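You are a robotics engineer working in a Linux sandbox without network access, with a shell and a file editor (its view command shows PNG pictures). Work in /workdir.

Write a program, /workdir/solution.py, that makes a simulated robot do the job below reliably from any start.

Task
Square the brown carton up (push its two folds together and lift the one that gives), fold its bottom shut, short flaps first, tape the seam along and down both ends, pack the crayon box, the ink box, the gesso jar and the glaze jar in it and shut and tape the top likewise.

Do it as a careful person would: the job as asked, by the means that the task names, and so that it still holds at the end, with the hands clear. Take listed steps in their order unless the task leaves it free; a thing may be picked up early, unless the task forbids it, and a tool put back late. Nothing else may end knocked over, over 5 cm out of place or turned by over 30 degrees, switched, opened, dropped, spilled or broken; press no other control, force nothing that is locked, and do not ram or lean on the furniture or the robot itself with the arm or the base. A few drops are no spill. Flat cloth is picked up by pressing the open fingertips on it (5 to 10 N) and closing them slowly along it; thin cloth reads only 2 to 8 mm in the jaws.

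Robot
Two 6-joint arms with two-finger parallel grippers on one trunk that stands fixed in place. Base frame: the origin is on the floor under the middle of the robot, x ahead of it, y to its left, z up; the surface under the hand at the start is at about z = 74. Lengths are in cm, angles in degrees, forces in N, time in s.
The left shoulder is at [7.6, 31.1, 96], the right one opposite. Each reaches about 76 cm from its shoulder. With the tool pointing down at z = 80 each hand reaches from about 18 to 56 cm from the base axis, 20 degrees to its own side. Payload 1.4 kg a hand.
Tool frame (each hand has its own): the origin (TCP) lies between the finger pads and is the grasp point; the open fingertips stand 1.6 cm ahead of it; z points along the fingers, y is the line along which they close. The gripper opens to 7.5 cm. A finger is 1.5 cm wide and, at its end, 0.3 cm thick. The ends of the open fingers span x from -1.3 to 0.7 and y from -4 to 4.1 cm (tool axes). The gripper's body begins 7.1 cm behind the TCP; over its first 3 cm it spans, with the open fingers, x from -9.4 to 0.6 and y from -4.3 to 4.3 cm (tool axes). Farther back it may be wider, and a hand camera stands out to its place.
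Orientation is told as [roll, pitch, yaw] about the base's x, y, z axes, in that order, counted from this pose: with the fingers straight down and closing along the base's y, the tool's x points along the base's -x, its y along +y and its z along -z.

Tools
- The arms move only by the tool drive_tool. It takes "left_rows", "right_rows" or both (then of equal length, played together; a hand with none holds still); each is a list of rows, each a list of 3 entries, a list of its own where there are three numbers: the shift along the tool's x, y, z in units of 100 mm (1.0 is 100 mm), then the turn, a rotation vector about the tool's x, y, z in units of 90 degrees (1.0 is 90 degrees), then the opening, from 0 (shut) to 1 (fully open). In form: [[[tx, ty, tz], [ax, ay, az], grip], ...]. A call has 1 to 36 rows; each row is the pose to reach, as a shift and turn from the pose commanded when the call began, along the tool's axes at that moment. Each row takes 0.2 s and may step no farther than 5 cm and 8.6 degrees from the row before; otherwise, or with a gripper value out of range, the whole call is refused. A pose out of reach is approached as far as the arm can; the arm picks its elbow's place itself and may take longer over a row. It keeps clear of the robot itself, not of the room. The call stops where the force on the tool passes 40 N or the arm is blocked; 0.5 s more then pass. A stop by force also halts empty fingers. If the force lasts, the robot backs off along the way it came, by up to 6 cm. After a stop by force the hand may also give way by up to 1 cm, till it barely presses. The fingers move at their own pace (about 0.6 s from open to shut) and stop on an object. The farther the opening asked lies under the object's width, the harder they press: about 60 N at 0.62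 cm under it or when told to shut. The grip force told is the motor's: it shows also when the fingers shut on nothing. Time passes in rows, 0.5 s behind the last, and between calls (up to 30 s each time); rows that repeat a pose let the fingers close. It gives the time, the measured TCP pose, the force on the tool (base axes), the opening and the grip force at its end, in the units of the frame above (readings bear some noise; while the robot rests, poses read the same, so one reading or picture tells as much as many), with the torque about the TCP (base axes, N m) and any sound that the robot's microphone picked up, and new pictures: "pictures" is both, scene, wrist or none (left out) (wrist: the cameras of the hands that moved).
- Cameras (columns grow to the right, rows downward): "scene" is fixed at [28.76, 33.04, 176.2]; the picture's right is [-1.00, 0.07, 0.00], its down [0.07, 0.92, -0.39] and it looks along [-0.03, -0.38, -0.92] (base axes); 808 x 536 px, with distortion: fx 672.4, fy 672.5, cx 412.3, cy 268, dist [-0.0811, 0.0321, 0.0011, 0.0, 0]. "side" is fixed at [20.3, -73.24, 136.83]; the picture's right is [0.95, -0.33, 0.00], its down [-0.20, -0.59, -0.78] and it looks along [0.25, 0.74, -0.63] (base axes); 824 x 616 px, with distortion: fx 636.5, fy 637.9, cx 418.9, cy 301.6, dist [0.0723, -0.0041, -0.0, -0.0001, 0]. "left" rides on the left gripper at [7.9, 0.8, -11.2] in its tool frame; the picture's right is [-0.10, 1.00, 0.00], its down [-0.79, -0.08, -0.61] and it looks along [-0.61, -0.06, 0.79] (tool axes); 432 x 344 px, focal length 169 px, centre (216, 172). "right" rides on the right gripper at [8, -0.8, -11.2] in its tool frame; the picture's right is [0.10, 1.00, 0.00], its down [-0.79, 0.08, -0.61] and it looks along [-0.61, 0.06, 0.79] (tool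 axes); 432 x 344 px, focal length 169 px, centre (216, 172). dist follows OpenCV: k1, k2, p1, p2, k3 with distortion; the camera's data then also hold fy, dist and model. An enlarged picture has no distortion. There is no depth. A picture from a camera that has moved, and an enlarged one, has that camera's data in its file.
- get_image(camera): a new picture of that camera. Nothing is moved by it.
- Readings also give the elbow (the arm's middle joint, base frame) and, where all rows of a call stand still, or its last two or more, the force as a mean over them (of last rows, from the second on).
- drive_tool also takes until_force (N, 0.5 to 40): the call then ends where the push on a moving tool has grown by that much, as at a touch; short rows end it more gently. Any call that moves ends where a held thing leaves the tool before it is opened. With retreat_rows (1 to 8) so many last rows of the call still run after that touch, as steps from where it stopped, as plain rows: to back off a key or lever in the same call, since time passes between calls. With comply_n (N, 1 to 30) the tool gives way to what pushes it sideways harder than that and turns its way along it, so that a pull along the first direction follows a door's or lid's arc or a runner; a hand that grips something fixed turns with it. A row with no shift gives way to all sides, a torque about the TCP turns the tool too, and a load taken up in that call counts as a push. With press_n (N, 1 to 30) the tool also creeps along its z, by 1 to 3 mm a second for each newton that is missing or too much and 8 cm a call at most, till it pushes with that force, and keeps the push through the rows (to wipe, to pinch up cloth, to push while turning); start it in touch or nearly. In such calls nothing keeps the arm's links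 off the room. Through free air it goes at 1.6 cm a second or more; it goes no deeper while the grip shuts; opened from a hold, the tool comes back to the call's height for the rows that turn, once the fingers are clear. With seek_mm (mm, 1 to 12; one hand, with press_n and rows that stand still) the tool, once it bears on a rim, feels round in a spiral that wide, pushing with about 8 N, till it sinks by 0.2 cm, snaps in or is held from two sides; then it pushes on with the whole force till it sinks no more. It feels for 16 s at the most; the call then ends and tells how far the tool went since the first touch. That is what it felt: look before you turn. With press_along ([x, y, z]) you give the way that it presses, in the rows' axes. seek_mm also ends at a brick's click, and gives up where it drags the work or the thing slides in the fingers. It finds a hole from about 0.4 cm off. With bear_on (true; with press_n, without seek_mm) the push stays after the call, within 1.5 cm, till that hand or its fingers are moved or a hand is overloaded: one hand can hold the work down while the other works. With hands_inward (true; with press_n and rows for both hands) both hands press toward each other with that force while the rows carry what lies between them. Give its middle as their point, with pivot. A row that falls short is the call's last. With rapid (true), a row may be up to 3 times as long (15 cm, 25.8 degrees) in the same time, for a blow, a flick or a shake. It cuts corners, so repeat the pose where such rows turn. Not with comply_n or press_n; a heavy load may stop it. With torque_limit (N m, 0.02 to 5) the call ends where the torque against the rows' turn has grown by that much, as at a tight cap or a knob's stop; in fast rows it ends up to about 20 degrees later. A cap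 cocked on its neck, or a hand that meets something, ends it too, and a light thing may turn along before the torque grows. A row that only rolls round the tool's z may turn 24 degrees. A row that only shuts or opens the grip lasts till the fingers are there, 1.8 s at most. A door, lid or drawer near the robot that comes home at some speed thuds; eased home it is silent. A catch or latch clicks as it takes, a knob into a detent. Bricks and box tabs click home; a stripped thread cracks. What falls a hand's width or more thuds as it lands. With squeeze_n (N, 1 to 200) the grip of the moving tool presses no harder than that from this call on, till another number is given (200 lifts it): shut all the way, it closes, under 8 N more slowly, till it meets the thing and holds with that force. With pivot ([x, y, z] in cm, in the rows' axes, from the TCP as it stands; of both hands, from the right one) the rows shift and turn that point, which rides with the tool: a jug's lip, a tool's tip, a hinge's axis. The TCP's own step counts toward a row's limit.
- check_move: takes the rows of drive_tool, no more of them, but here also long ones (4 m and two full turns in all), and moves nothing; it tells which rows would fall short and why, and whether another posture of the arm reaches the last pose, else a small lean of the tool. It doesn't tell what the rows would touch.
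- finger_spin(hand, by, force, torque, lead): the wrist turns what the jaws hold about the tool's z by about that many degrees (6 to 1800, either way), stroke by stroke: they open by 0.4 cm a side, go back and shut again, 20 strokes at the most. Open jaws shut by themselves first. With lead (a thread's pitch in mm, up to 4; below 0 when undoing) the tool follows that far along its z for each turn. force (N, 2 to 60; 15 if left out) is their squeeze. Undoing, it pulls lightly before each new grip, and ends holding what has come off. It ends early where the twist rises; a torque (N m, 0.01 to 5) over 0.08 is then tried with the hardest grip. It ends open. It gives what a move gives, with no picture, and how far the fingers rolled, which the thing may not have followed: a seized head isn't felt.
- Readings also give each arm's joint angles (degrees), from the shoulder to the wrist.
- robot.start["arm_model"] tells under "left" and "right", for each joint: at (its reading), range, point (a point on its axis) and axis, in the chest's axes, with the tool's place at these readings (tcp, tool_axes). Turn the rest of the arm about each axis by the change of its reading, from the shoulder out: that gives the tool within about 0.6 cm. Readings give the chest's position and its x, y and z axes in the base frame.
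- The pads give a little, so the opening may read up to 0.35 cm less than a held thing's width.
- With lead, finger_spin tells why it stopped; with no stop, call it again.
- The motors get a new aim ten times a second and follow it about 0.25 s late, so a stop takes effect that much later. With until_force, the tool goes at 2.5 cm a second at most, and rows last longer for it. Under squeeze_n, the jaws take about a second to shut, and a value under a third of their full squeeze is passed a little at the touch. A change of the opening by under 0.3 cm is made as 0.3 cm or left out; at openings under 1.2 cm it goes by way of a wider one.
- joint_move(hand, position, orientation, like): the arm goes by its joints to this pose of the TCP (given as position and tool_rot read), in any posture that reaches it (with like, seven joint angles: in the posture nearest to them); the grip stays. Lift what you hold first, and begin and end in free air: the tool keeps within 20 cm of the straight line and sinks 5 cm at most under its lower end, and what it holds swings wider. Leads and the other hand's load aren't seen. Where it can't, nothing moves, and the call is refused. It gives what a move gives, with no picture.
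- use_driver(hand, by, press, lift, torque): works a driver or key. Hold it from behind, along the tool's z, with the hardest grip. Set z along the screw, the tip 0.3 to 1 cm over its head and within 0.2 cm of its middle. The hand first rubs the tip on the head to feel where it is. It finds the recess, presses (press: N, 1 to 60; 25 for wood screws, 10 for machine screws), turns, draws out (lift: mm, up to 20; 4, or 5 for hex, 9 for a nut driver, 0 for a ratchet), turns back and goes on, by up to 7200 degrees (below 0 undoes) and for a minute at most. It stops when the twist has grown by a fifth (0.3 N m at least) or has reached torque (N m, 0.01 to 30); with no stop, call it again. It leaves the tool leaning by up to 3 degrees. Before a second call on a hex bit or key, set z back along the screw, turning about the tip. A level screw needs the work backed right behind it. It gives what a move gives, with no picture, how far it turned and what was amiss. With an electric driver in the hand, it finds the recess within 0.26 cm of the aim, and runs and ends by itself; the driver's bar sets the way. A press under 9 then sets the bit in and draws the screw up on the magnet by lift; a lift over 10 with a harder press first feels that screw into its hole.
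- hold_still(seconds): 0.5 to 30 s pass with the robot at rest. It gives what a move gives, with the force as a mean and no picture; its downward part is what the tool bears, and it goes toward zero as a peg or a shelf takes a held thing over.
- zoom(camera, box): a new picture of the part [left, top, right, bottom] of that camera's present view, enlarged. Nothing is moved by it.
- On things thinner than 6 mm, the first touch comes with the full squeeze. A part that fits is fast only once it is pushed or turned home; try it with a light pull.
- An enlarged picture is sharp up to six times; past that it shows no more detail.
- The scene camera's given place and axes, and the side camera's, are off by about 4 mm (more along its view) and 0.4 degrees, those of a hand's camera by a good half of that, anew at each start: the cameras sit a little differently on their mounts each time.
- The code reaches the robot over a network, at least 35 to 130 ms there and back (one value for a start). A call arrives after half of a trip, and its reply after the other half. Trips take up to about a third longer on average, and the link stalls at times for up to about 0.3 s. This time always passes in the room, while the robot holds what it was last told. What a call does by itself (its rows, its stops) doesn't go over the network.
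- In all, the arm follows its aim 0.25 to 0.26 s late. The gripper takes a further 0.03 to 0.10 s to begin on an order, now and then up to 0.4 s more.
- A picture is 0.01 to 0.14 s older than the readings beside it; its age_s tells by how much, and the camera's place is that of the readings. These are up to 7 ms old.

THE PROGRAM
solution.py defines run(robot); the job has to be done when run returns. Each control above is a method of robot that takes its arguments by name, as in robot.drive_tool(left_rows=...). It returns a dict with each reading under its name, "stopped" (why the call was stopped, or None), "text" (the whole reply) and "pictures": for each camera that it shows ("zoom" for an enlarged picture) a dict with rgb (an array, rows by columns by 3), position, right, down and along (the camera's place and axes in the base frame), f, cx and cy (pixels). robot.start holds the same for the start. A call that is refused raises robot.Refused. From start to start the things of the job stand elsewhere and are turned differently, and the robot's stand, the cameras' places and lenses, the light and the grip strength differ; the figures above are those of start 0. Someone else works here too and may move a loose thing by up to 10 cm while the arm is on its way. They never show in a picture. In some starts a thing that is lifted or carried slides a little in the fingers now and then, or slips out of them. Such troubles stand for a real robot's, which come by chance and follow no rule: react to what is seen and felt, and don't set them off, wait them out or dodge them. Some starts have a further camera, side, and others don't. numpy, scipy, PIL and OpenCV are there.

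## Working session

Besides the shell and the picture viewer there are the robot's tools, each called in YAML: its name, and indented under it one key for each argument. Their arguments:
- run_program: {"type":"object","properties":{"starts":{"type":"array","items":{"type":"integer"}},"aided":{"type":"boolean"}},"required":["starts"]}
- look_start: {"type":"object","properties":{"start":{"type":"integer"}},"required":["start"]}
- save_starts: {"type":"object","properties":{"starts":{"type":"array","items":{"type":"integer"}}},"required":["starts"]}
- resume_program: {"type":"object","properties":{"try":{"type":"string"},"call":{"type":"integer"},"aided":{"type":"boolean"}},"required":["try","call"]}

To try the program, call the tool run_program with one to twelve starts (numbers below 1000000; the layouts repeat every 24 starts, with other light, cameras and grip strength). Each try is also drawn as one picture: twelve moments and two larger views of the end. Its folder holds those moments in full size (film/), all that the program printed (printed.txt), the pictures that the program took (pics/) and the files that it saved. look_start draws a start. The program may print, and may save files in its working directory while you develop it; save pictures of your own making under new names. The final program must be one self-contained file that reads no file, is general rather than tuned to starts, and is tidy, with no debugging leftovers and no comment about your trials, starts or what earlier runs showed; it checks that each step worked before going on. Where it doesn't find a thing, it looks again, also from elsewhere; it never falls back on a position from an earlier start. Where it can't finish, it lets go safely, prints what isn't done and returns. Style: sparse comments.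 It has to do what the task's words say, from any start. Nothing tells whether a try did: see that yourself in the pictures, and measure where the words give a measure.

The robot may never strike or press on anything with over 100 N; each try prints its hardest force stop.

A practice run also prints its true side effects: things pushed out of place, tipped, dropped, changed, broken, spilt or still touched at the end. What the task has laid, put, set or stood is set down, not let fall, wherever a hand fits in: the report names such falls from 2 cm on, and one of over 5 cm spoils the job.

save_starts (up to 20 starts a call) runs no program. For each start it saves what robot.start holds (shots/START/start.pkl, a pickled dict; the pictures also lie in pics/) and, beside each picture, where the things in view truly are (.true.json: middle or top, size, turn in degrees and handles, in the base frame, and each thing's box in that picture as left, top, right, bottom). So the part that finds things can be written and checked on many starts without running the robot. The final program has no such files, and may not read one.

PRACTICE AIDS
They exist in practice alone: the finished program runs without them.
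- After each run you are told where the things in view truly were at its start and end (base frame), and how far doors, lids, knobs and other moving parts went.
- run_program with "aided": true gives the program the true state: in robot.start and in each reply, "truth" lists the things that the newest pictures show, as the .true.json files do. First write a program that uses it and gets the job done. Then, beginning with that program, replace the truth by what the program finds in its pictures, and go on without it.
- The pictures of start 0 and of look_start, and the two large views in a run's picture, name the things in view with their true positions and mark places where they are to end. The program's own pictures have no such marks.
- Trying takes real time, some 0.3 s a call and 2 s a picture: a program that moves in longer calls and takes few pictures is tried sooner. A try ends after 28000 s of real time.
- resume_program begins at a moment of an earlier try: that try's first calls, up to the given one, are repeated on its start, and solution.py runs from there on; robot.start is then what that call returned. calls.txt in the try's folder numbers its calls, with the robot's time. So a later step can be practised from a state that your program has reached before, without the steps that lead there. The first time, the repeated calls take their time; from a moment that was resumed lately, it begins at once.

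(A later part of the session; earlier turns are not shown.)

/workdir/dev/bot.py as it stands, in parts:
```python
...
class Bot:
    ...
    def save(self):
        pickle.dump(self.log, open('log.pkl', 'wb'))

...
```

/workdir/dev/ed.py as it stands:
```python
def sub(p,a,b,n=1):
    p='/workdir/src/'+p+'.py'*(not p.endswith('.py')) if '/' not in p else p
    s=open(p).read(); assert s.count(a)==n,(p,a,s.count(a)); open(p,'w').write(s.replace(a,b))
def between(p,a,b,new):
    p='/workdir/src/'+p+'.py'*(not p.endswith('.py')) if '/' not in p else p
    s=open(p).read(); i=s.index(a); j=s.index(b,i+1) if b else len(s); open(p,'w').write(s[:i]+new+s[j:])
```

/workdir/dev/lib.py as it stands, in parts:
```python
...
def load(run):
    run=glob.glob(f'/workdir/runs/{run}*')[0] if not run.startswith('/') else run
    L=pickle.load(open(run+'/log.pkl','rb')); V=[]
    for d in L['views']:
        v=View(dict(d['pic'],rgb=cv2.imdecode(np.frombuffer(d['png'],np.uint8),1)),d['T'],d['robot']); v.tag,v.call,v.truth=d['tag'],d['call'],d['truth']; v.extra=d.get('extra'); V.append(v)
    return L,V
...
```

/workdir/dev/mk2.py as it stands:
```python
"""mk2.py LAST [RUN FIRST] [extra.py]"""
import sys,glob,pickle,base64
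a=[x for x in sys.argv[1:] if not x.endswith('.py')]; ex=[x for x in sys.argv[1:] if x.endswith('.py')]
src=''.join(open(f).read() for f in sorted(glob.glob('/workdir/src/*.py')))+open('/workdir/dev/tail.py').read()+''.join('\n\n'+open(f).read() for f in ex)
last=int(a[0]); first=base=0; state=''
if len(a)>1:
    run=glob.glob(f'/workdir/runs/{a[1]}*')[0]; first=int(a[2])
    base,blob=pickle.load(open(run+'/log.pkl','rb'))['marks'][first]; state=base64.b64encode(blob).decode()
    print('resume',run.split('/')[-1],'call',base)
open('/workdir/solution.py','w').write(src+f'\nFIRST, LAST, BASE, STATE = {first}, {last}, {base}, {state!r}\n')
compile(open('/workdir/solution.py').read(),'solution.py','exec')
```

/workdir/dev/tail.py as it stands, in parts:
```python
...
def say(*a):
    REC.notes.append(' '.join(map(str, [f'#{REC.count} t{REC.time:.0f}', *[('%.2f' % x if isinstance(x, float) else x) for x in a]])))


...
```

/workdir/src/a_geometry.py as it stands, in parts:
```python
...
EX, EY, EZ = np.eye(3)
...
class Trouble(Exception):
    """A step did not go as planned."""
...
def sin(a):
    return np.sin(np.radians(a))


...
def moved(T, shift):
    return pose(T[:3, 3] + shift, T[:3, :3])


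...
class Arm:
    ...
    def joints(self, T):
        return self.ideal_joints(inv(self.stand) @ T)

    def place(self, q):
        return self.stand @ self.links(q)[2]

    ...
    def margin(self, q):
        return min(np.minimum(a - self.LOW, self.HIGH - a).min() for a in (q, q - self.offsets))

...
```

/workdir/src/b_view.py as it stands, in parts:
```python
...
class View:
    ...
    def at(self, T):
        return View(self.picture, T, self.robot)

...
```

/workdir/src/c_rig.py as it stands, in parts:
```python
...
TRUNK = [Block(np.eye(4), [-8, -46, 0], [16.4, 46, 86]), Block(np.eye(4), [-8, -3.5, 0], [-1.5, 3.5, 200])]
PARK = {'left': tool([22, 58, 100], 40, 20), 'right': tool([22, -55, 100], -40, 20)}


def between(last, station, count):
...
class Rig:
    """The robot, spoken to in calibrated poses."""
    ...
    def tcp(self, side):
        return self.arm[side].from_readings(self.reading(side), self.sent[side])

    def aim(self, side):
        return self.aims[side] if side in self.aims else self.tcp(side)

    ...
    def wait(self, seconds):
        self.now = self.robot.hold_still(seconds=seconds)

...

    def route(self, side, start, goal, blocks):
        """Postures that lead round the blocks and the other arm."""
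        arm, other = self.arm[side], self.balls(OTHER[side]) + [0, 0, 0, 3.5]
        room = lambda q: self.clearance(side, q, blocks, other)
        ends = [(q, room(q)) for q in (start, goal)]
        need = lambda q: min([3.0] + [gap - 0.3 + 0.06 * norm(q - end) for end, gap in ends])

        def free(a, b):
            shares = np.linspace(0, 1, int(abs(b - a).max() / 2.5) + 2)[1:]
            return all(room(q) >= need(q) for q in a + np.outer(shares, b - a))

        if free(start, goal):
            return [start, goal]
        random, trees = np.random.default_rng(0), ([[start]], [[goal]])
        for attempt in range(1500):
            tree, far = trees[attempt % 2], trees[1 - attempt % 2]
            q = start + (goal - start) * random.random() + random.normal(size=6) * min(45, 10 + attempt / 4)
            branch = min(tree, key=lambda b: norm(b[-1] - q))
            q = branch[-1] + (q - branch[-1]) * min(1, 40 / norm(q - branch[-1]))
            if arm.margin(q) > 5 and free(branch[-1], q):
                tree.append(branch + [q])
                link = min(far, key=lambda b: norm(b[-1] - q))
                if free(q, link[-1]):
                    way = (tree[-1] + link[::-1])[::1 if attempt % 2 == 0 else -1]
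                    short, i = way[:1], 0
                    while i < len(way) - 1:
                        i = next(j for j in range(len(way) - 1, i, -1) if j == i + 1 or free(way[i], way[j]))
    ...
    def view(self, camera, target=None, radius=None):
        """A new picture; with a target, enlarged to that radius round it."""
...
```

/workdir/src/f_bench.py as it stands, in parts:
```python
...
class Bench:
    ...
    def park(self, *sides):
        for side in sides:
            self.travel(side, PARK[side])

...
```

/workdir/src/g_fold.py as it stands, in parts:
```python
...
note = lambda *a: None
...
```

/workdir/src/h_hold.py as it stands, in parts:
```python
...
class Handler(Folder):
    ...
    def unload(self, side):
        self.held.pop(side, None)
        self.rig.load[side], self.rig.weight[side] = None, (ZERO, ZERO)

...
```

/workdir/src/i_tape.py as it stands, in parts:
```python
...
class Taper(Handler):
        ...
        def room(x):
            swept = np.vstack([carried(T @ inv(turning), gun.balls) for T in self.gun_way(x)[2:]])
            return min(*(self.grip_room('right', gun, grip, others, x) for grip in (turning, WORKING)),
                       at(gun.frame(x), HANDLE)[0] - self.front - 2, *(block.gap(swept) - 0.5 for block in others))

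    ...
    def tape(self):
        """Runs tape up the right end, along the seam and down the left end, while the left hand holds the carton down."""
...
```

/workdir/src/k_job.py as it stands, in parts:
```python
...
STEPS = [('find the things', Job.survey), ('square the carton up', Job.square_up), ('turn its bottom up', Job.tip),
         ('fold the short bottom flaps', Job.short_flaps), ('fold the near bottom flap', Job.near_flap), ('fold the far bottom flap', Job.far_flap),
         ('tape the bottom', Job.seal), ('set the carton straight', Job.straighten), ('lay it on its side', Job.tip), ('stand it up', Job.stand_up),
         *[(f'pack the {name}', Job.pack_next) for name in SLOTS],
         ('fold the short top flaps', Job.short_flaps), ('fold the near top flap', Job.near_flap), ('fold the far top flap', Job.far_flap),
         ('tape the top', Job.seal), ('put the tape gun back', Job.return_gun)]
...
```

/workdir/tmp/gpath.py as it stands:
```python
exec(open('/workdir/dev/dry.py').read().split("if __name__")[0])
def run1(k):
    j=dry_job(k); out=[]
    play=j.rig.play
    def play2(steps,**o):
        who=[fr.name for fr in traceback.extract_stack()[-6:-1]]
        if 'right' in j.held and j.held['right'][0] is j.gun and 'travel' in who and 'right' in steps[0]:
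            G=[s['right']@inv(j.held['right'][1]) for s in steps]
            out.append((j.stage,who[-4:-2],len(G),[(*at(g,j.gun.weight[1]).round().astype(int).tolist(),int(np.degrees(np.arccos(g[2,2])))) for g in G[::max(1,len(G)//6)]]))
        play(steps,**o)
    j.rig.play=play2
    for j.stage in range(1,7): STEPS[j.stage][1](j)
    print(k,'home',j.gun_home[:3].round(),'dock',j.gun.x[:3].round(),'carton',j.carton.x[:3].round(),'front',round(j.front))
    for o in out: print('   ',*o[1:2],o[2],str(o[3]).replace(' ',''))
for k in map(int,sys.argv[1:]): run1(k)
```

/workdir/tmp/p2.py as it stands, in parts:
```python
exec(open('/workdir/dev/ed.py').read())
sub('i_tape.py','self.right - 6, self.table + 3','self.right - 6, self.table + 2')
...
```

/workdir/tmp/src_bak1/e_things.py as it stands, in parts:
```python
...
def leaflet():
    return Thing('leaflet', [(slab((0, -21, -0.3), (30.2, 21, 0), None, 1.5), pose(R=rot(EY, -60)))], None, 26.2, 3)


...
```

View /workdir/tmp/ov.png

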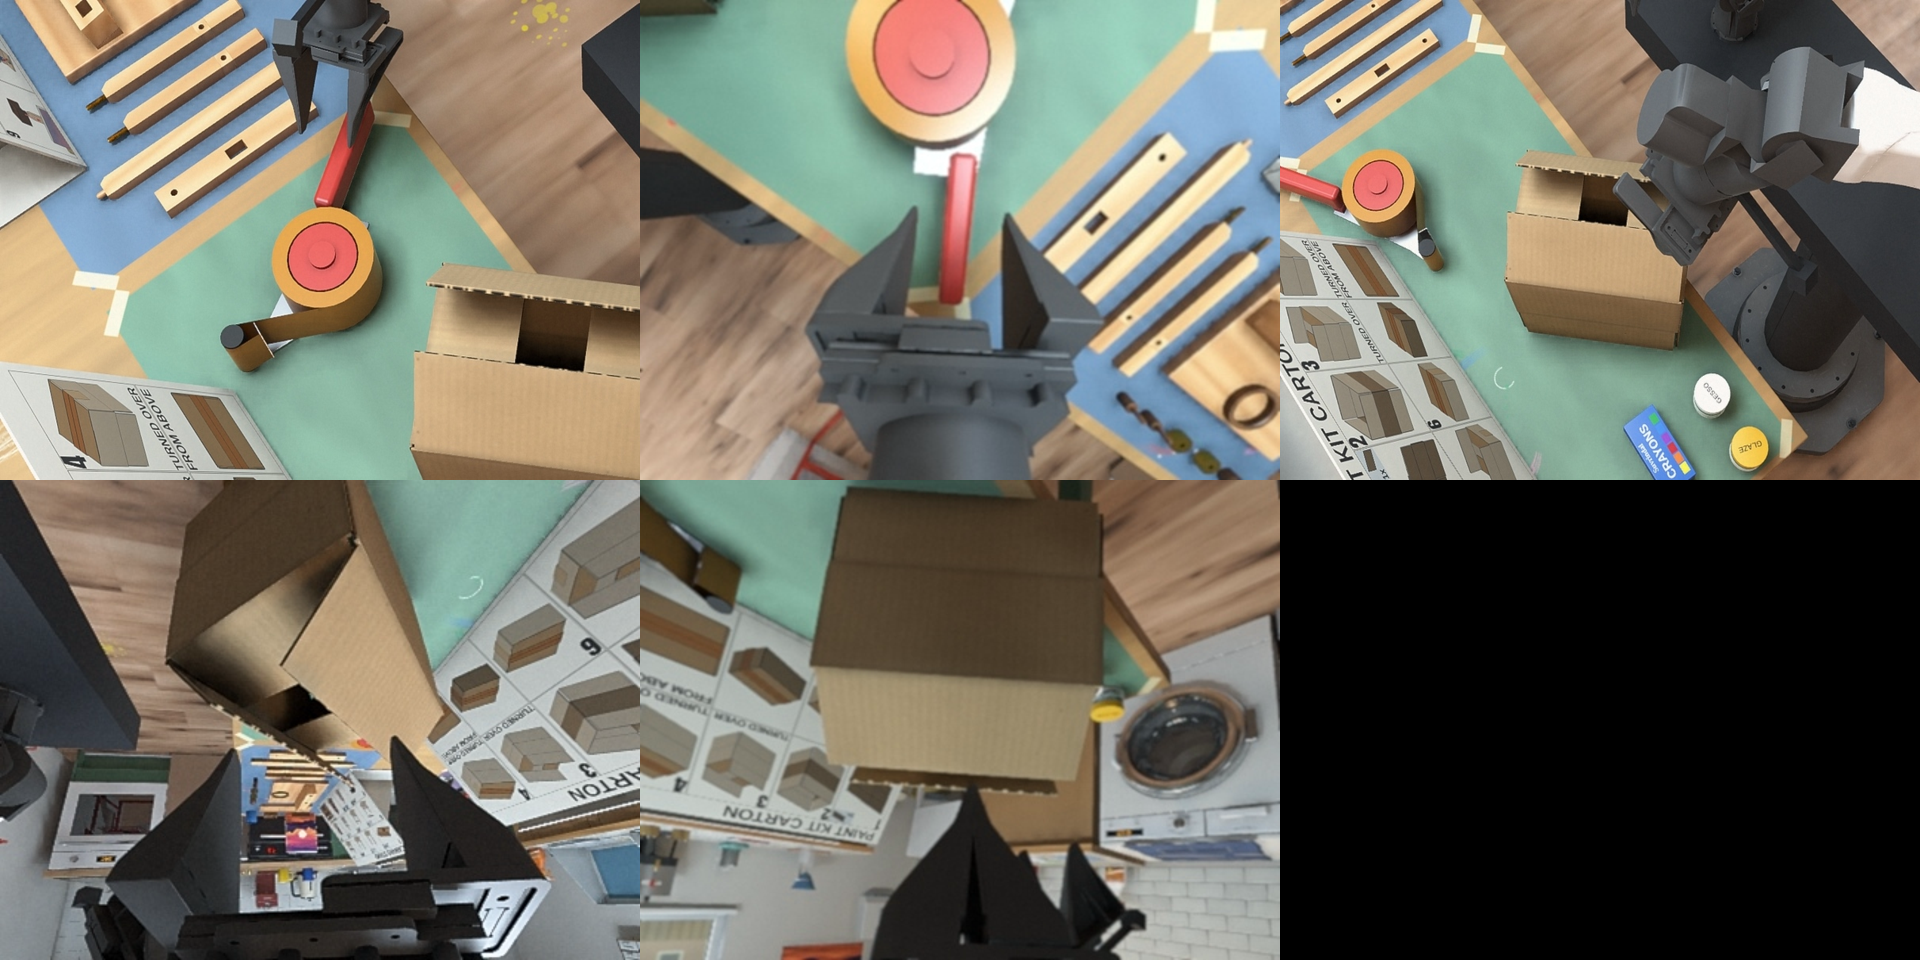

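```bash
cd /workdir && cp -r src tmp/src_bak8 && cat dev/ed.py && python3 - <<'E'
exec(open('dev/ed.py').read())
sub('c_rig','''    def route(self, side, start, goal, blocks):''','''    def low_way(self, side, start, goal, rise):
        """Postures that turn the hand as the joints would by themselves, but keep its load on a flat arc."""
        arm, point, shares = self.arm[side], self.weight[side][1], np.linspace(0, 1, 9)
        poses = [arm.place(start + s * (goal - start)) for s in shares]
        arc = np.linspace(at(poses[0], point), at(poses[-1], point), 9) + rise * np.outer(sin(180 * shares), EZ)
        return [arm.joints(moved(T, p - at(T, point))) for T, p in zip(poses, arc)]

    def route(self, side, start, goal, blocks):''')
sub('c_rig','''        if free(start, goal):
            return [start, goal]
''','''        if free(start, goal):
            return [start, goal]
        for rise in (0, 3, 6, 10) * (self.load[side] is not None):
            way = self.low_way(side, start, goal, rise)
            note('low', rise, [round(arm.margin(q)) for q in way], [round(room(q) - need(q), 1) for q in way])
            if min(map(arm.margin, way[1:-1])) > 4 and all(map(free, way, way[1:])):
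                return way
''')
E
sed -i 's/np.arccos(g\[2,2\])/np.arccos(min(1,g[2,2]))/' tmp/gpath.py; sed -i 's/^for k in map(int,sys.argv\[1:\]): run1(k)/note=lambda *a: print("      ",*[str(x).replace("np.float64","").replace("(","").replace(")","") for x in a]) if a[0]=="low" else 0\nfor k in map(int,sys.argv[1:]): run1(k)/' tmp/gpath.py
for a in "0 1 2" "5 11"; do python3 tmp/gpath.py $a > tmp/gq_${a%% *}.txt & done; wait; cat tmp/gq_*.txt
```

```text
def sub(p,a,b,n=1):
    p='/workdir/src/'+p+'.py'*(not p.endswith('.py')) if '/' not in p else p
    s=open(p).read(); assert s.count(a)==n,(p,a,s.count(a)); open(p,'w').write(s.replace(a,b))
def between(p,a,b,new):
    p='/workdir/src/'+p+'.py'*(not p.endswith('.py')) if '/' not in p else p
    s=open(p).read(); i=s.index(a); j=s.index(b,i+1) if b else len(s); open(p,'w').write(s[:i]+new+s[j:])
       low 0 [8, 29, 48, 52, 49, 46, 43, 39, 35] [0.3, -0.3, -0.8, -2.2, -5.3, -6.4, -5.4, -2.4, 1.8]
       low 3 [8, 29, 48, 49, 46, 46, 43, 39, 35] [0.3, -0.3, -0.8, -2.2, -5.3, -6.4, -5.4, -2.4, 1.8]
       low 6 [8, 29, 48, 43, 40, 39, 43, 39, 35] [0.3, -0.3, -0.8, -2.2, -5.3, -6.4, -5.4, -2.4, 1.8]
       low 10 [8, 29, 43, 35, 30, 30, 36, 39, 35] [0.3, -0.3, -0.8, -1.1, -3.0, -4.9, -5.4, -2.4, 1.8]
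       low 0 [38, 36, 36, 38, 42, 46, 49, 29, 8] [5.5, 2.8, 1.1, -0.3, -2.4, -5.2, -5.7, -2.8, 0.3]
       low 3 [38, 34, 31, 32, 35, 40, 46, 29, 8] [5.5, 3.9, 3.2, 2.5, 0.6, -2.4, -5.7, -2.8, 0.3]
       low 6 [38, 31, 26, 25, 28, 33, 41, 29, 8] [5.5, 5.1, 5.4, 5.3, 3.6, 0.3, -3.6, -2.8, 0.3]
       low 10 [38, 27, 18, 14, 17, 25, 35, 29, 8] [5.5, 6.6, 8.2, 9.0, 7.6, 4.0, -0.8, -2.8, 0.3]
0 home [ 50. -46.  -4.] dock [ 44. -42.  24.] carton [ 37. -22.  35.] front 23
    ['tape', 'hover'] 33 [(44,-44,86,5),(49,-42,95,34),(48,-41,101,54),(45,-42,107,75),(43,-44,113,92),(51,-49,111,99),(51,-42,100,92)]
    ['sd2', 'set_down'] 32 [(39,-25,115,89),(41,-27,110,81),(44,-31,107,69),(48,-37,105,54),(50,-47,102,38),(48,-55,97,20),(42,-44,85,0)]
       low 0 [16, 34, 51, 50, 49, 48, 45, 42, 38] [0.3, -0.7, -1.3, -2.8, -5.7, -6.6, -5.5, -2.4, 1.8]
       low 3 [16, 34, 48, 45, 42, 42, 43, 42, 38] [0.3, -0.7, -1.3, -2.8, -5.7, -6.6, -5.5, -2.4, 1.8]
       low 6 [16, 34, 44, 39, 36, 35, 37, 42, 38] [0.3, -0.7, -1.3, -2.8, -5.7, -6.6, -5.5, -2.4, 1.8]
       low 10 [16, 34, 38, 31, 25, 21, 27, 42, 38] [0.3, -0.7, -1.3, -1.8, -3.6, -5.1, -5.5, -2.4, 1.8]
       low 0 [41, 38, 36, 37, 40, 43, 47, 35, 16] [5.5, 2.7, 1.0, -0.4, -2.4, -4.5, -5.3, -3.0, 0.3]
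       low 3 [41, 35, 31, 30, 33, 37, 42, 35, 16] [5.5, 3.9, 3.1, 2.3, 0.6, -2.2, -4.7, -3.0, 0.3]
       low 6 [41, 31, 25, 23, 25, 30, 38, 35, 16] [5.5, 5.0, 5.2, 5.1, 3.6, 0.4, -3.2, -3.0, 0.3]
       low 10 [41, 27, 15, 10, 14, 21, 31, 35, 16] [5.5, 6.6, 8.1, 8.8, 7.6, 4.1, -0.6, -3.0, 0.3]
1 home [ 53. -46.  -4.] dock [ 46. -39.  36.] carton [ 41. -16.  45.] front 33
    ['tape', 'hover'] 29 [(46,-41,86,5),(51,-40,93,29),(51,-38,98,46),(50,-38,103,63),(49,-39,108,79),(49,-40,114,92),(53,-37,107,92),(57,-32,98,90)]
    ['sd2', 'set_down'] 32 [(43,-19,114,89),(45,-23,109,81),(48,-27,106,69),(50,-34,103,54),(52,-44,101,38),(51,-51,96,20),(44,-41,85,0)]
       low 0 [9, 29, 45, 36, 20, 7, 5, 18, 32] [0.3, 0.0, -0.8, -2.1, -5.3, -6.5, -5.5, -2.4, 1.9]
       low 3 [9, 29, 41, 31, 9, -15, -14, 12, 32] [0.3, 0.0, -0.8, -2.1, -5.3, -7.8, -6.6, -2.4, 1.9]
       low 6 [9, 29, 37, 24, -14, -24, -22, 4, 32] [0.3, 0.0, -0.8, -2.1, -4.8, -5.3, -8.2, -2.4, 1.9]
       low 10 [9, 29, 31, 9, -29, -39, -34, -14, 32] [0.3, 0.0, -0.8, -1.2, -0.9, -4.9, -3.2, -3.5, 1.9]
       low 0 [40, 35, 34, 35, 37, 41, 45, 30, 9] [5.5, 2.9, 1.4, 0.1, -2.3, -4.3, -4.7, -2.2, 0.3]
       low 3 [40, 32, 27, 27, 30, 35, 41, 30, 9] [5.5, 4.0, 3.5, 2.8, 0.7, -2.1, -4.2, -2.2, 0.3]
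       low 6 [40, 28, 16, 17, 21, 28, 36, 30, 9] [5.5, 5.2, 5.6, 5.6, 3.7, 0.6, -2.9, -2.2, 0.3]
       low 10 [40, 18, -17, -21, -5, 18, 30, 30, 9] [5.5, 6.7, 9.3, 10.9, 7.7, 4.2, -0.4, -2.2, 0.3]
2 home [ 60. -46.   4.] dock [ 52. -39.  36.] carton [ 46. -16.  50.] front 38
    ['tape', 'hover'] 30 [(52,-43,86,5),(55,-47,91,35),(57,-52,97,63),(59,-53,100,80),(60,-45,98,82),(62,-36,98,86)]
    ['sd2', 'set_down'] 32 [(48,-19,114,89),(50,-23,109,82),(52,-27,106,70),(55,-33,104,55),(57,-43,101,38),(57,-51,96,20),(51,-42,84,0)]
       low 0 [11, 31, 48, 54, 51, 48, 45, 42, 37] [0.3, 0.8, 0.5, -1.1, -4.6, -6.1, -5.3, -2.4, 1.8]
       low 3 [11, 31, 48, 49, 47, 46, 45, 42, 37] [0.3, 1.8, 0.5, -1.1, -4.6, -6.1, -5.3, -2.4, 1.8]
       low 6 [11, 31, 48, 44, 40, 40, 43, 42, 37] [0.3, 1.8, 0.5, -1.1, -4.6, -6.1, -5.3, -2.4, 1.8]
       low 10 [11, 31, 42, 36, 31, 30, 35, 42, 37] [0.3, 1.8, 0.5, -0.7, -2.6, -4.5, -5.3, -2.4, 1.8]
       low 0 [40, 37, 37, 38, 41, 45, 50, 32, 11] [5.5, 2.8, 1.1, -0.3, -1.8, -4.0, -3.4, 0.1, 0.3]
       low 3 [40, 34, 31, 32, 34, 39, 45, 32, 11] [5.5, 3.9, 3.2, 2.4, 1.0, -1.3, -3.1, 0.1, 0.3]
       low 6 [40, 31, 26, 24, 27, 33, 40, 32, 11] [5.5, 5.1, 5.3, 5.2, 3.9, 1.2, -1.8, 0.1, 0.3]
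       low 10 [40, 27, 17, 13, 17, 24, 34, 32, 11] [5.5, 6.6, 8.1, 8.9, 7.8, 4.6, 0.6, 0.1, 0.3]
5 home [ 48. -48.  -2.] dock [ 42. -43.  24.] carton [ 40. -16.  45.] front 28
    ['tape', 'hover'] 30 [(42,-45,87,5),(49,-43,95,34),(49,-41,101,55),(48,-40,107,75),(47,-41,114,92),(53,-37,106,92)]
    ['sd2', 'set_down'] 31 [(42,-19,115,89),(42,-22,109,82),(42,-25,106,71),(43,-30,104,58),(44,-36,103,43),(43,-42,94,20),(40,-45,85,0)]
       low 0 [12, 31, 47, 45, 41, 38, 40, 41, 38] [0.3, 0.8, 1.5, 2.1, -1.7, -3.8, -3.7, -1.5, 1.8]
       low 3 [12, 31, 44, 40, 35, 31, 35, 41, 38] [0.3, 1.9, 3.6, 2.3, -1.7, -3.8, -3.7, -1.5, 1.8]
       low 6 [12, 31, 39, 34, 26, 21, 28, 41, 38] [0.3, 3.1, 4.4, 2.3, -1.7, -3.8, -3.7, -1.5, 1.8]
       low 10 [12, 31, 34, 25, 8, -11, 15, 37, 38] [0.3, 4.6, 4.4, 2.8, -0.6, -3.7, -3.7, -1.5, 1.8]
       low 0 [42, 38, 37, 37, 39, 42, 45, 32, 12] [5.5, 2.8, 1.1, -0.3, -2.0, -3.4, -0.0, 2.8, 0.3]
       low 3 [42, 35, 31, 30, 32, 35, 40, 32, 12] [5.5, 3.9, 3.2, 2.5, 0.8, -1.1, -0.0, 3.8, 0.3]
       low 6 [42, 32, 25, 22, 24, 29, 36, 32, 12] [5.5, 5.1, 5.3, 5.2, 3.7, 1.1, 0.4, 3.8, 0.3]
11 home [ 63. -51.  -5.] dock [ 50. -46.  30.] carton [ 42. -16.  45.] front 34
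    ['tape', 'hover'] 32 [(50,-48,86,5),(56,-45,94,34),(55,-41,97,54),(56,-41,99,74),(58,-41,102,90),(62,-42,109,100),(58,-32,98,90)]
    ['sd2', 'set_down'] 33 [(44,-19,115,88),(45,-23,113,79),(45,-28,110,67),(46,-33,106,53),(47,-38,100,37),(48,-42,93,20),(48,-47,86,3)]
```

```bash
cd /workdir && python3 - <<'E'
exec(open('dev/ed.py').read())
between('c_rig','    def low_way','    def route','''    def low_way(self, side, start, goal, bow):
        """Postures that turn the hand as the joints would by themselves, but keep its load on a flat arc."""
        arm, point, shares = self.arm[side], self.weight[side][1], np.linspace(0, 1, 9)
        poses = [arm.place(start + s * (goal - start)) for s in shares]
        arc = np.linspace(at(poses[0], point), at(poses[-1], point), 9) + np.outer(np.minimum(1.4 * sin(180 * shares), 1), bow)
        return [arm.joints(moved(T, p - at(T, point))) for T, p in zip(poses, arc)]

''')
between('c_rig','        for rise in (0, 3','        random, trees','''        for bow in BOWS * (self.load[side] is not None):
            way = self.low_way(side, start, goal, bow)
            if min(map(arm.margin, way[1:-1])) > 8 and all(room(q) >= need(q) for q in way) and all(map(free, way, way[1:])):
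                note('low', bow)
                return way
''')
sub('c_rig','''-40, 20)}
''','''-40, 20)}
BOWS = sorted(product((0, -4, 4), range(-12, 13, 3), (0, 3, 6, 10)), key=norm)
''')
E
for a in "0 1 2 3" "5 11 20 23"; do python3 tmp/gpath.py $a > tmp/gq_${a%% *}.txt & done; wait; cat tmp/gq_*.txt
```

```text
       low 4, -6, 3
       low 4, -6, 3
0 home [ 50. -46.  -4.] dock [ 44. -42.  24.] carton [ 37. -22.  35.] front 23
    ['tape', 'hover'] 33 [(43,-45,86,3),(47,-48,90,19),(49,-49,92,35),(50,-48,94,51),(51,-48,96,67),(52,-46,98,79),(50,-41,98,88)]
    ['sd2', 'set_down'] 33 [(39,-25,115,88),(42,-32,112,79),(44,-37,108,68),(44,-40,103,53),(45,-43,98,37),(45,-45,93,20),(43,-44,86,3)]
       low 4, -6, 0
       low 0, -6, 6
1 home [ 53. -46.  -4.] dock [ 46. -39.  36.] carton [ 41. -16.  45.] front 33
    ['tape', 'hover'] 33 [(45,-42,85,3),(50,-44,87,19),(52,-44,89,36),(54,-43,91,52),(56,-41,93,67),(58,-38,96,79),(57,-33,98,88)]
    ['sd2', 'set_down'] 33 [(43,-19,116,88),(43,-27,114,79),(43,-32,111,67),(43,-36,106,53),(44,-39,101,37),(44,-42,95,20),(44,-41,86,3)]
       low -4, -6, 6
2 home [ 60. -46.   4.] dock [ 52. -39.  36.] carton [ 46. -16.  50.] front 38
    ['tape', 'hover'] 30 [(52,-43,86,5),(55,-47,91,35),(57,-52,97,63),(59,-53,100,80),(60,-45,98,82),(62,-36,98,86)]
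    ['sd2', 'set_down'] 33 [(48,-19,115,88),(46,-27,114,80),(45,-32,111,68),(45,-36,106,53),(46,-39,101,37),(48,-42,95,20),(51,-42,86,3)]
       low 4, -9, 3
3 home [ 54. -40.  -0.] dock [ 49. -35.  36.] carton [ 41. -16.  45.] front 33
    ['tape', 'hover'] 29 [(48,-38,86,5),(51,-42,90,29),(52,-47,94,53),(54,-53,100,75),(54,-49,100,82),(55,-43,99,84),(56,-37,98,87),(57,-32,98,90)]
    ['sd2', 'set_down'] 33 [(44,-20,115,88),(47,-28,112,80),(48,-34,108,68),(49,-37,103,53),(50,-40,98,37),(50,-41,93,20),(48,-38,86,3)]
       low 4, -6, 0
       low 0, -3, 6
5 home [ 48. -48.  -2.] dock [ 42. -43.  24.] carton [ 40. -16.  45.] front 28
    ['tape', 'hover'] 33 [(42,-45,85,3),(46,-47,88,19),(50,-46,90,35),(52,-44,92,52),(54,-42,94,67),(56,-39,96,79),(56,-33,98,88)]
    ['sd2', 'set_down'] 33 [(42,-19,116,88),(42,-25,115,79),(41,-30,111,67),(41,-34,106,53),(41,-38,102,37),(41,-42,95,20),(41,-44,87,3)]
       low 0, -6, 0
       low 0, -3, 3
11 home [ 63. -51.  -5.] dock [ 50. -46.  30.] carton [ 42. -16.  45.] front 34
    ['tape', 'hover'] 33 [(49,-48,85,3),(50,-50,87,19),(52,-48,89,35),(53,-46,91,52),(55,-43,93,67),(56,-40,95,79),(58,-33,97,88)]
    ['sd2', 'set_down'] 33 [(44,-19,115,88),(45,-26,112,79),(45,-31,108,67),(46,-36,103,53),(47,-41,98,37),(48,-45,92,20),(48,-48,86,3)]
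       low 4, -9, 0
       low 4, -6, 3
20 home [ 51. -44.  -4.] dock [ 42. -39.  24.] carton [ 41. -16.  45.] front 28
    ['tape', 'hover'] 33 [(41,-42,85,3),(46,-47,87,19),(50,-47,89,35),(52,-46,91,52),(55,-44,93,67),(57,-41,95,79),(57,-33,97,88)]
    ['sd2', 'set_down'] 33 [(43,-19,115,88),(45,-27,112,80),(46,-32,108,68),(45,-36,103,53),(45,-39,98,37),(44,-42,93,20),(41,-42,86,3)]
       low -4, -9, 0
       low 4, -3, 3
23 home [ 57. -49.  -1.] dock [ 50. -44.  36.] carton [ 42. -16.  45.] front 34
    ['tape', 'hover'] 33 [(49,-47,85,3),(47,-51,87,19),(48,-50,89,36),(49,-48,91,52),(51,-46,93,67),(53,-42,95,79),(57,-34,97,88)]
    ['sd2', 'set_down'] 33 [(45,-19,115,88),(48,-25,112,79),(49,-31,108,67),(50,-35,103,53),(51,-40,98,37),(51,-44,93,20),(49,-46,86,3)]
```

```bash
cd /workdir && ls runs/070_start221/pics | tail -400 | awk 'NR%40==1' ; grep -n "" runs/070_start221/printed.txt | head; grep -n hold_still runs/070_start221/calls.txt | head
```

```text
000_left.json
046_right.json
116_zoom.json
187_zoom.json
228_zoom.json
270_zoom.json
309_zoom.json
350_scene.json
385_scene.json
1:Trying again: a move was cut short: stopped in row 27 (right hand): the held thing left the tool; the commanded pose is now the measured one.
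2:Once more: the tape gun is not to be seen.
3:Trying again: the tape gun is not to be seen.
4:Trying again: the tape gun is not to be seen.
5:Trying again: there is no room or reach to take the tape gun.
6:Trying again: there is no room or reach to take the tape gun.
7:Trying again: there is no room or reach to take the tape gun.
8:Trying again: there is no room or reach to take the tape gun.
9:Trying again: there is no room or reach to take the tape gun.
10:Giving up: it did not work in several tries. Not done: tape the bottom, set the carton straight, lay it on its side, stand it up, pack the crayon box, pack the ink box, pack the gesso jar, pack the glaze jar, fold the short top flaps, fold the near top flap, fold the far top flap, tape the top, put the tape gun back.
69:69 151.8 s hold_still
97:97 270.4 s hold_still
116:116 323.2 s hold_still
132:132 369.1 s hold_still
165:165 445.2 s hold_still
```

```bash
cd /workdir && ls runs/070_start221/pics | grep png | sed -n '/^16[0-9]/,/^19[0-9]/p' | tr '\n' ' '; python3 - <<'E'
from PIL import Image
import glob
fs=[f for f in sorted(glob.glob('/workdir/runs/070_start221/pics/*.png')) if 165<int(f.split('/')[-1][:3])<200][:6]
W=Image.new('RGB',(1920,960))
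for i,f in enumerate(fs): W.paste(Image.open(f).resize((640,480)),(640*(i%3),480*(i//3)))
W.save('/workdir/tmp/ov.png'); print(fs)
E
```

```text
169_zoom.png 170_zoom.png 171_zoom.png 175_zoom.png 176_zoom.png 187_zoom.png 188_zoom.png 199_zoom.png ['/workdir/runs/070_start221/pics/169_zoom.png', '/workdir/runs/070_start221/pics/170_zoom.png', '/workdir/runs/070_start221/pics/171_zoom.png', '/workdir/runs/070_start221/pics/175_zoom.png', '/workdir/runs/070_start221/pics/176_zoom.png', '/workdir/runs/070_start221/pics/187_zoom.png']
```

View /workdir/tmp/ov.png

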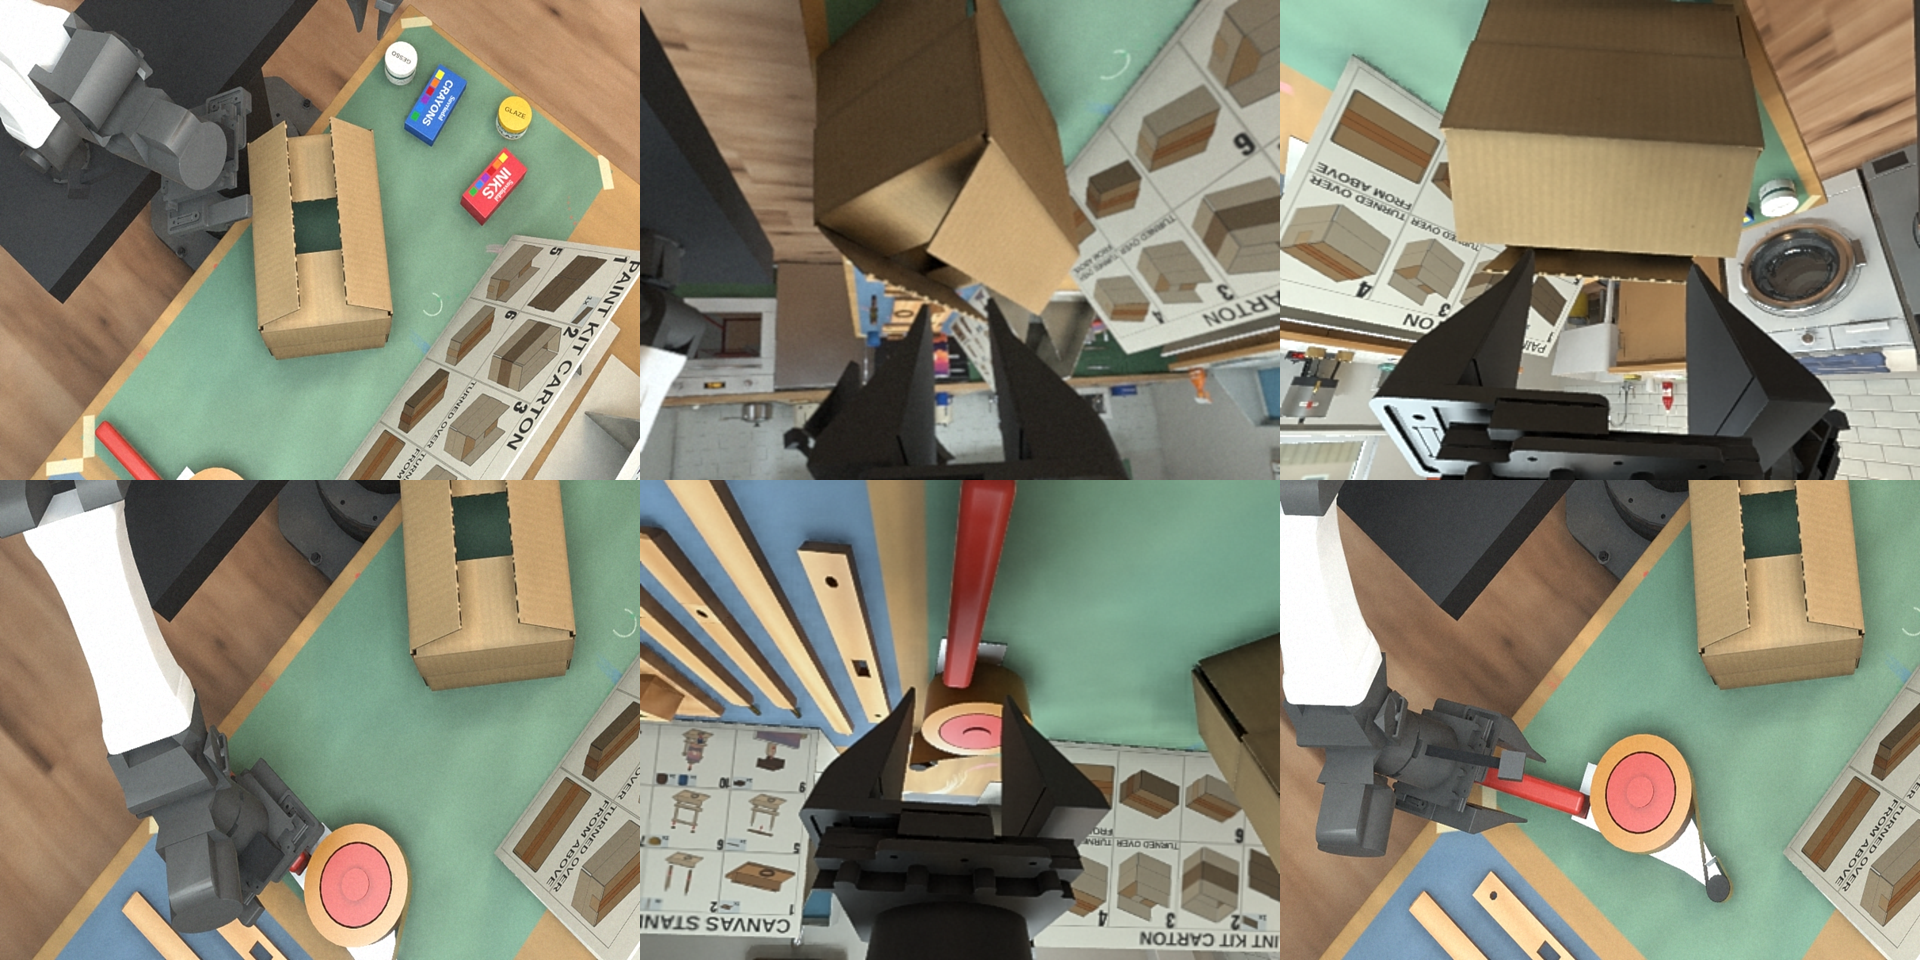

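```bash
cd /workdir && python3 - <<'E'
from PIL import Image
import glob
fs=[f for f in sorted(glob.glob('/workdir/runs/070_start221/pics/*.png')) if 200<int(f.split('/')[-1][:3])<240]
print([f.split('/')[-1] for f in fs]); fs=fs[2:8]
W=Image.new('RGB',(1500,750))
for i,f in enumerate(fs): W.paste(Image.open(f).resize((500,375)),(500*(i%3),375*(i//3)))
W.save('/workdir/tmp/ov.png')
E
```

```text
['203_zoom.png', '204_zoom.png', '205_zoom.png', '207_zoom.png', '208_zoom.png', '209_zoom.png', '211_zoom.png', '212_zoom.png', '213_zoom.png', '214_scene.png', '218_zoom.png', '219_zoom.png', '220_zoom.png', '223_zoom.png', '224_zoom.png', '227_zoom.png', '228_zoom.png', '229_zoom.png', '233_zoom.png', '234_zoom.png', '235_zoom.png', '238_zoom.png', '239_zoom.png']
```

View /workdir/tmp/ov.png

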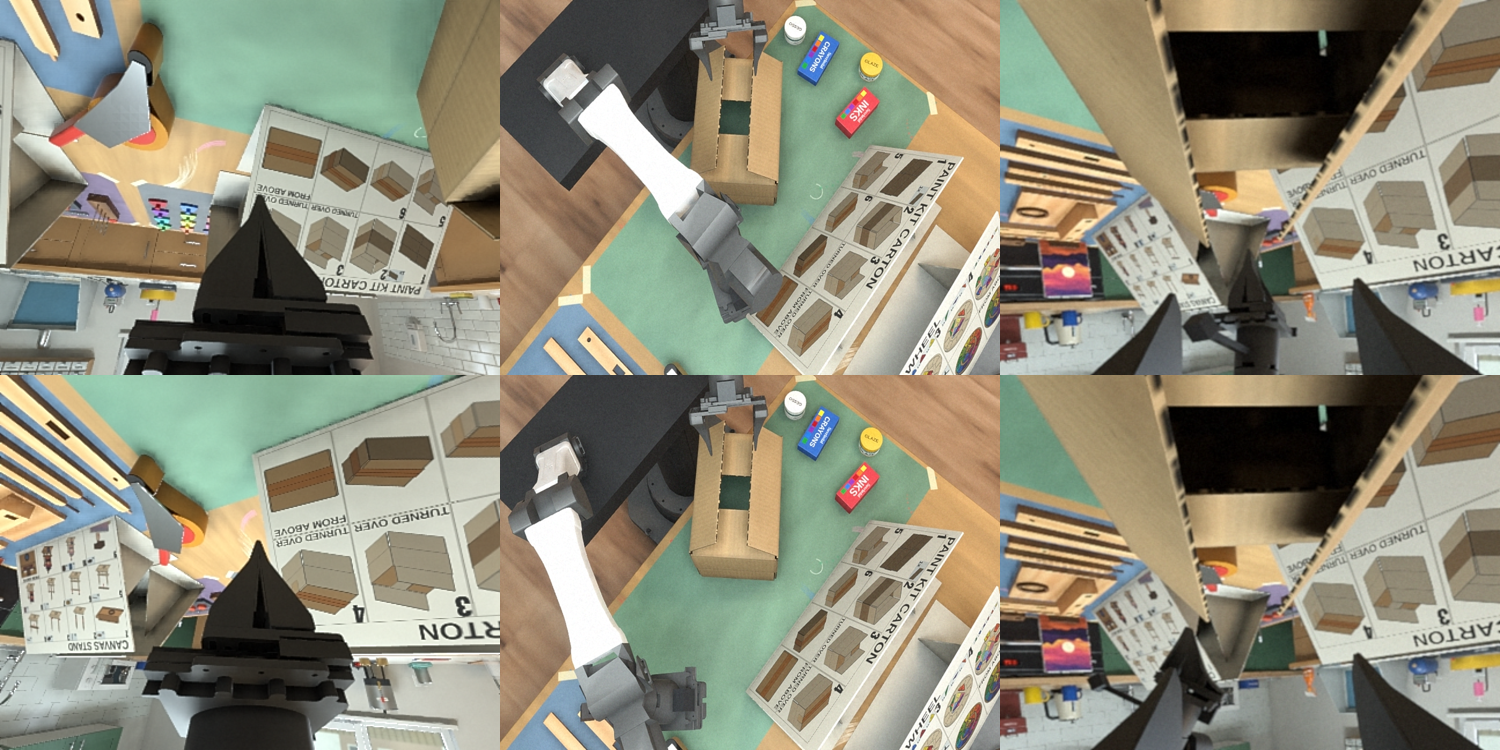

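```bash
cd /workdir && cat > dev/h_drop.py <<'E'
FRACTIONS = []
class Done(BaseException): pass
def _drop_play(self, steps, **o):
    who = [fr.name for fr in traceback.extract_stack()[-5:-1]]
    if self.load['right'] is not None and len(self.load['right']) > 10 and 'travel' in who and 'hover' in who and len(steps) > 15 and DROPS:
        f = DROPS.pop(0); k = int(f * (len(steps) - 2))
        _play0(self, steps[:k]); say('DROP', f, k, self.tcp('right')[:3, 3])
        self.grip['right'] = 0.36
        _play0(self, steps[k:k + 4] + steps[min(k + 3, len(steps) - 1):][:1] * 3)
        self.stop['right'] = self.tcp('right'); self.grip['right'] = 0.0
        _play0(self, [{'right': self.aim('right')}] * 3)
        raise Trouble('hook drop')
    return _play0(self, steps, **o)
_play0, Rig.play = Rig.play, _drop_play
DROPS = []
E
cat > dev/h_drop1.py <<'E'
def _seal(job):
    DROPS.append(0.1 + 0.9 * (abs(hash(tuple(job.carton.x))) % 1000) / 1000)
    try: job.tape()
    except Trouble as t: say(t)
def extra(job):
    job.rig.wait(2); job.unload('right'); job.park('left', 'right'); job.rig.view('scene', np.array([52., -42, 74]), 30)
    say('TRUE', REC.truth.get('red tape gun'), 'leaflet', job.leaflet.x, 'carton', job.carton.x[:3], 'mat', job.mat.ravel())
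STEPS[6] = ('drop', _seal)
E
python3 dev/mk2.py 6 dev/h_drop.py dev/h_drop1.py
```

```text
(no output)
```

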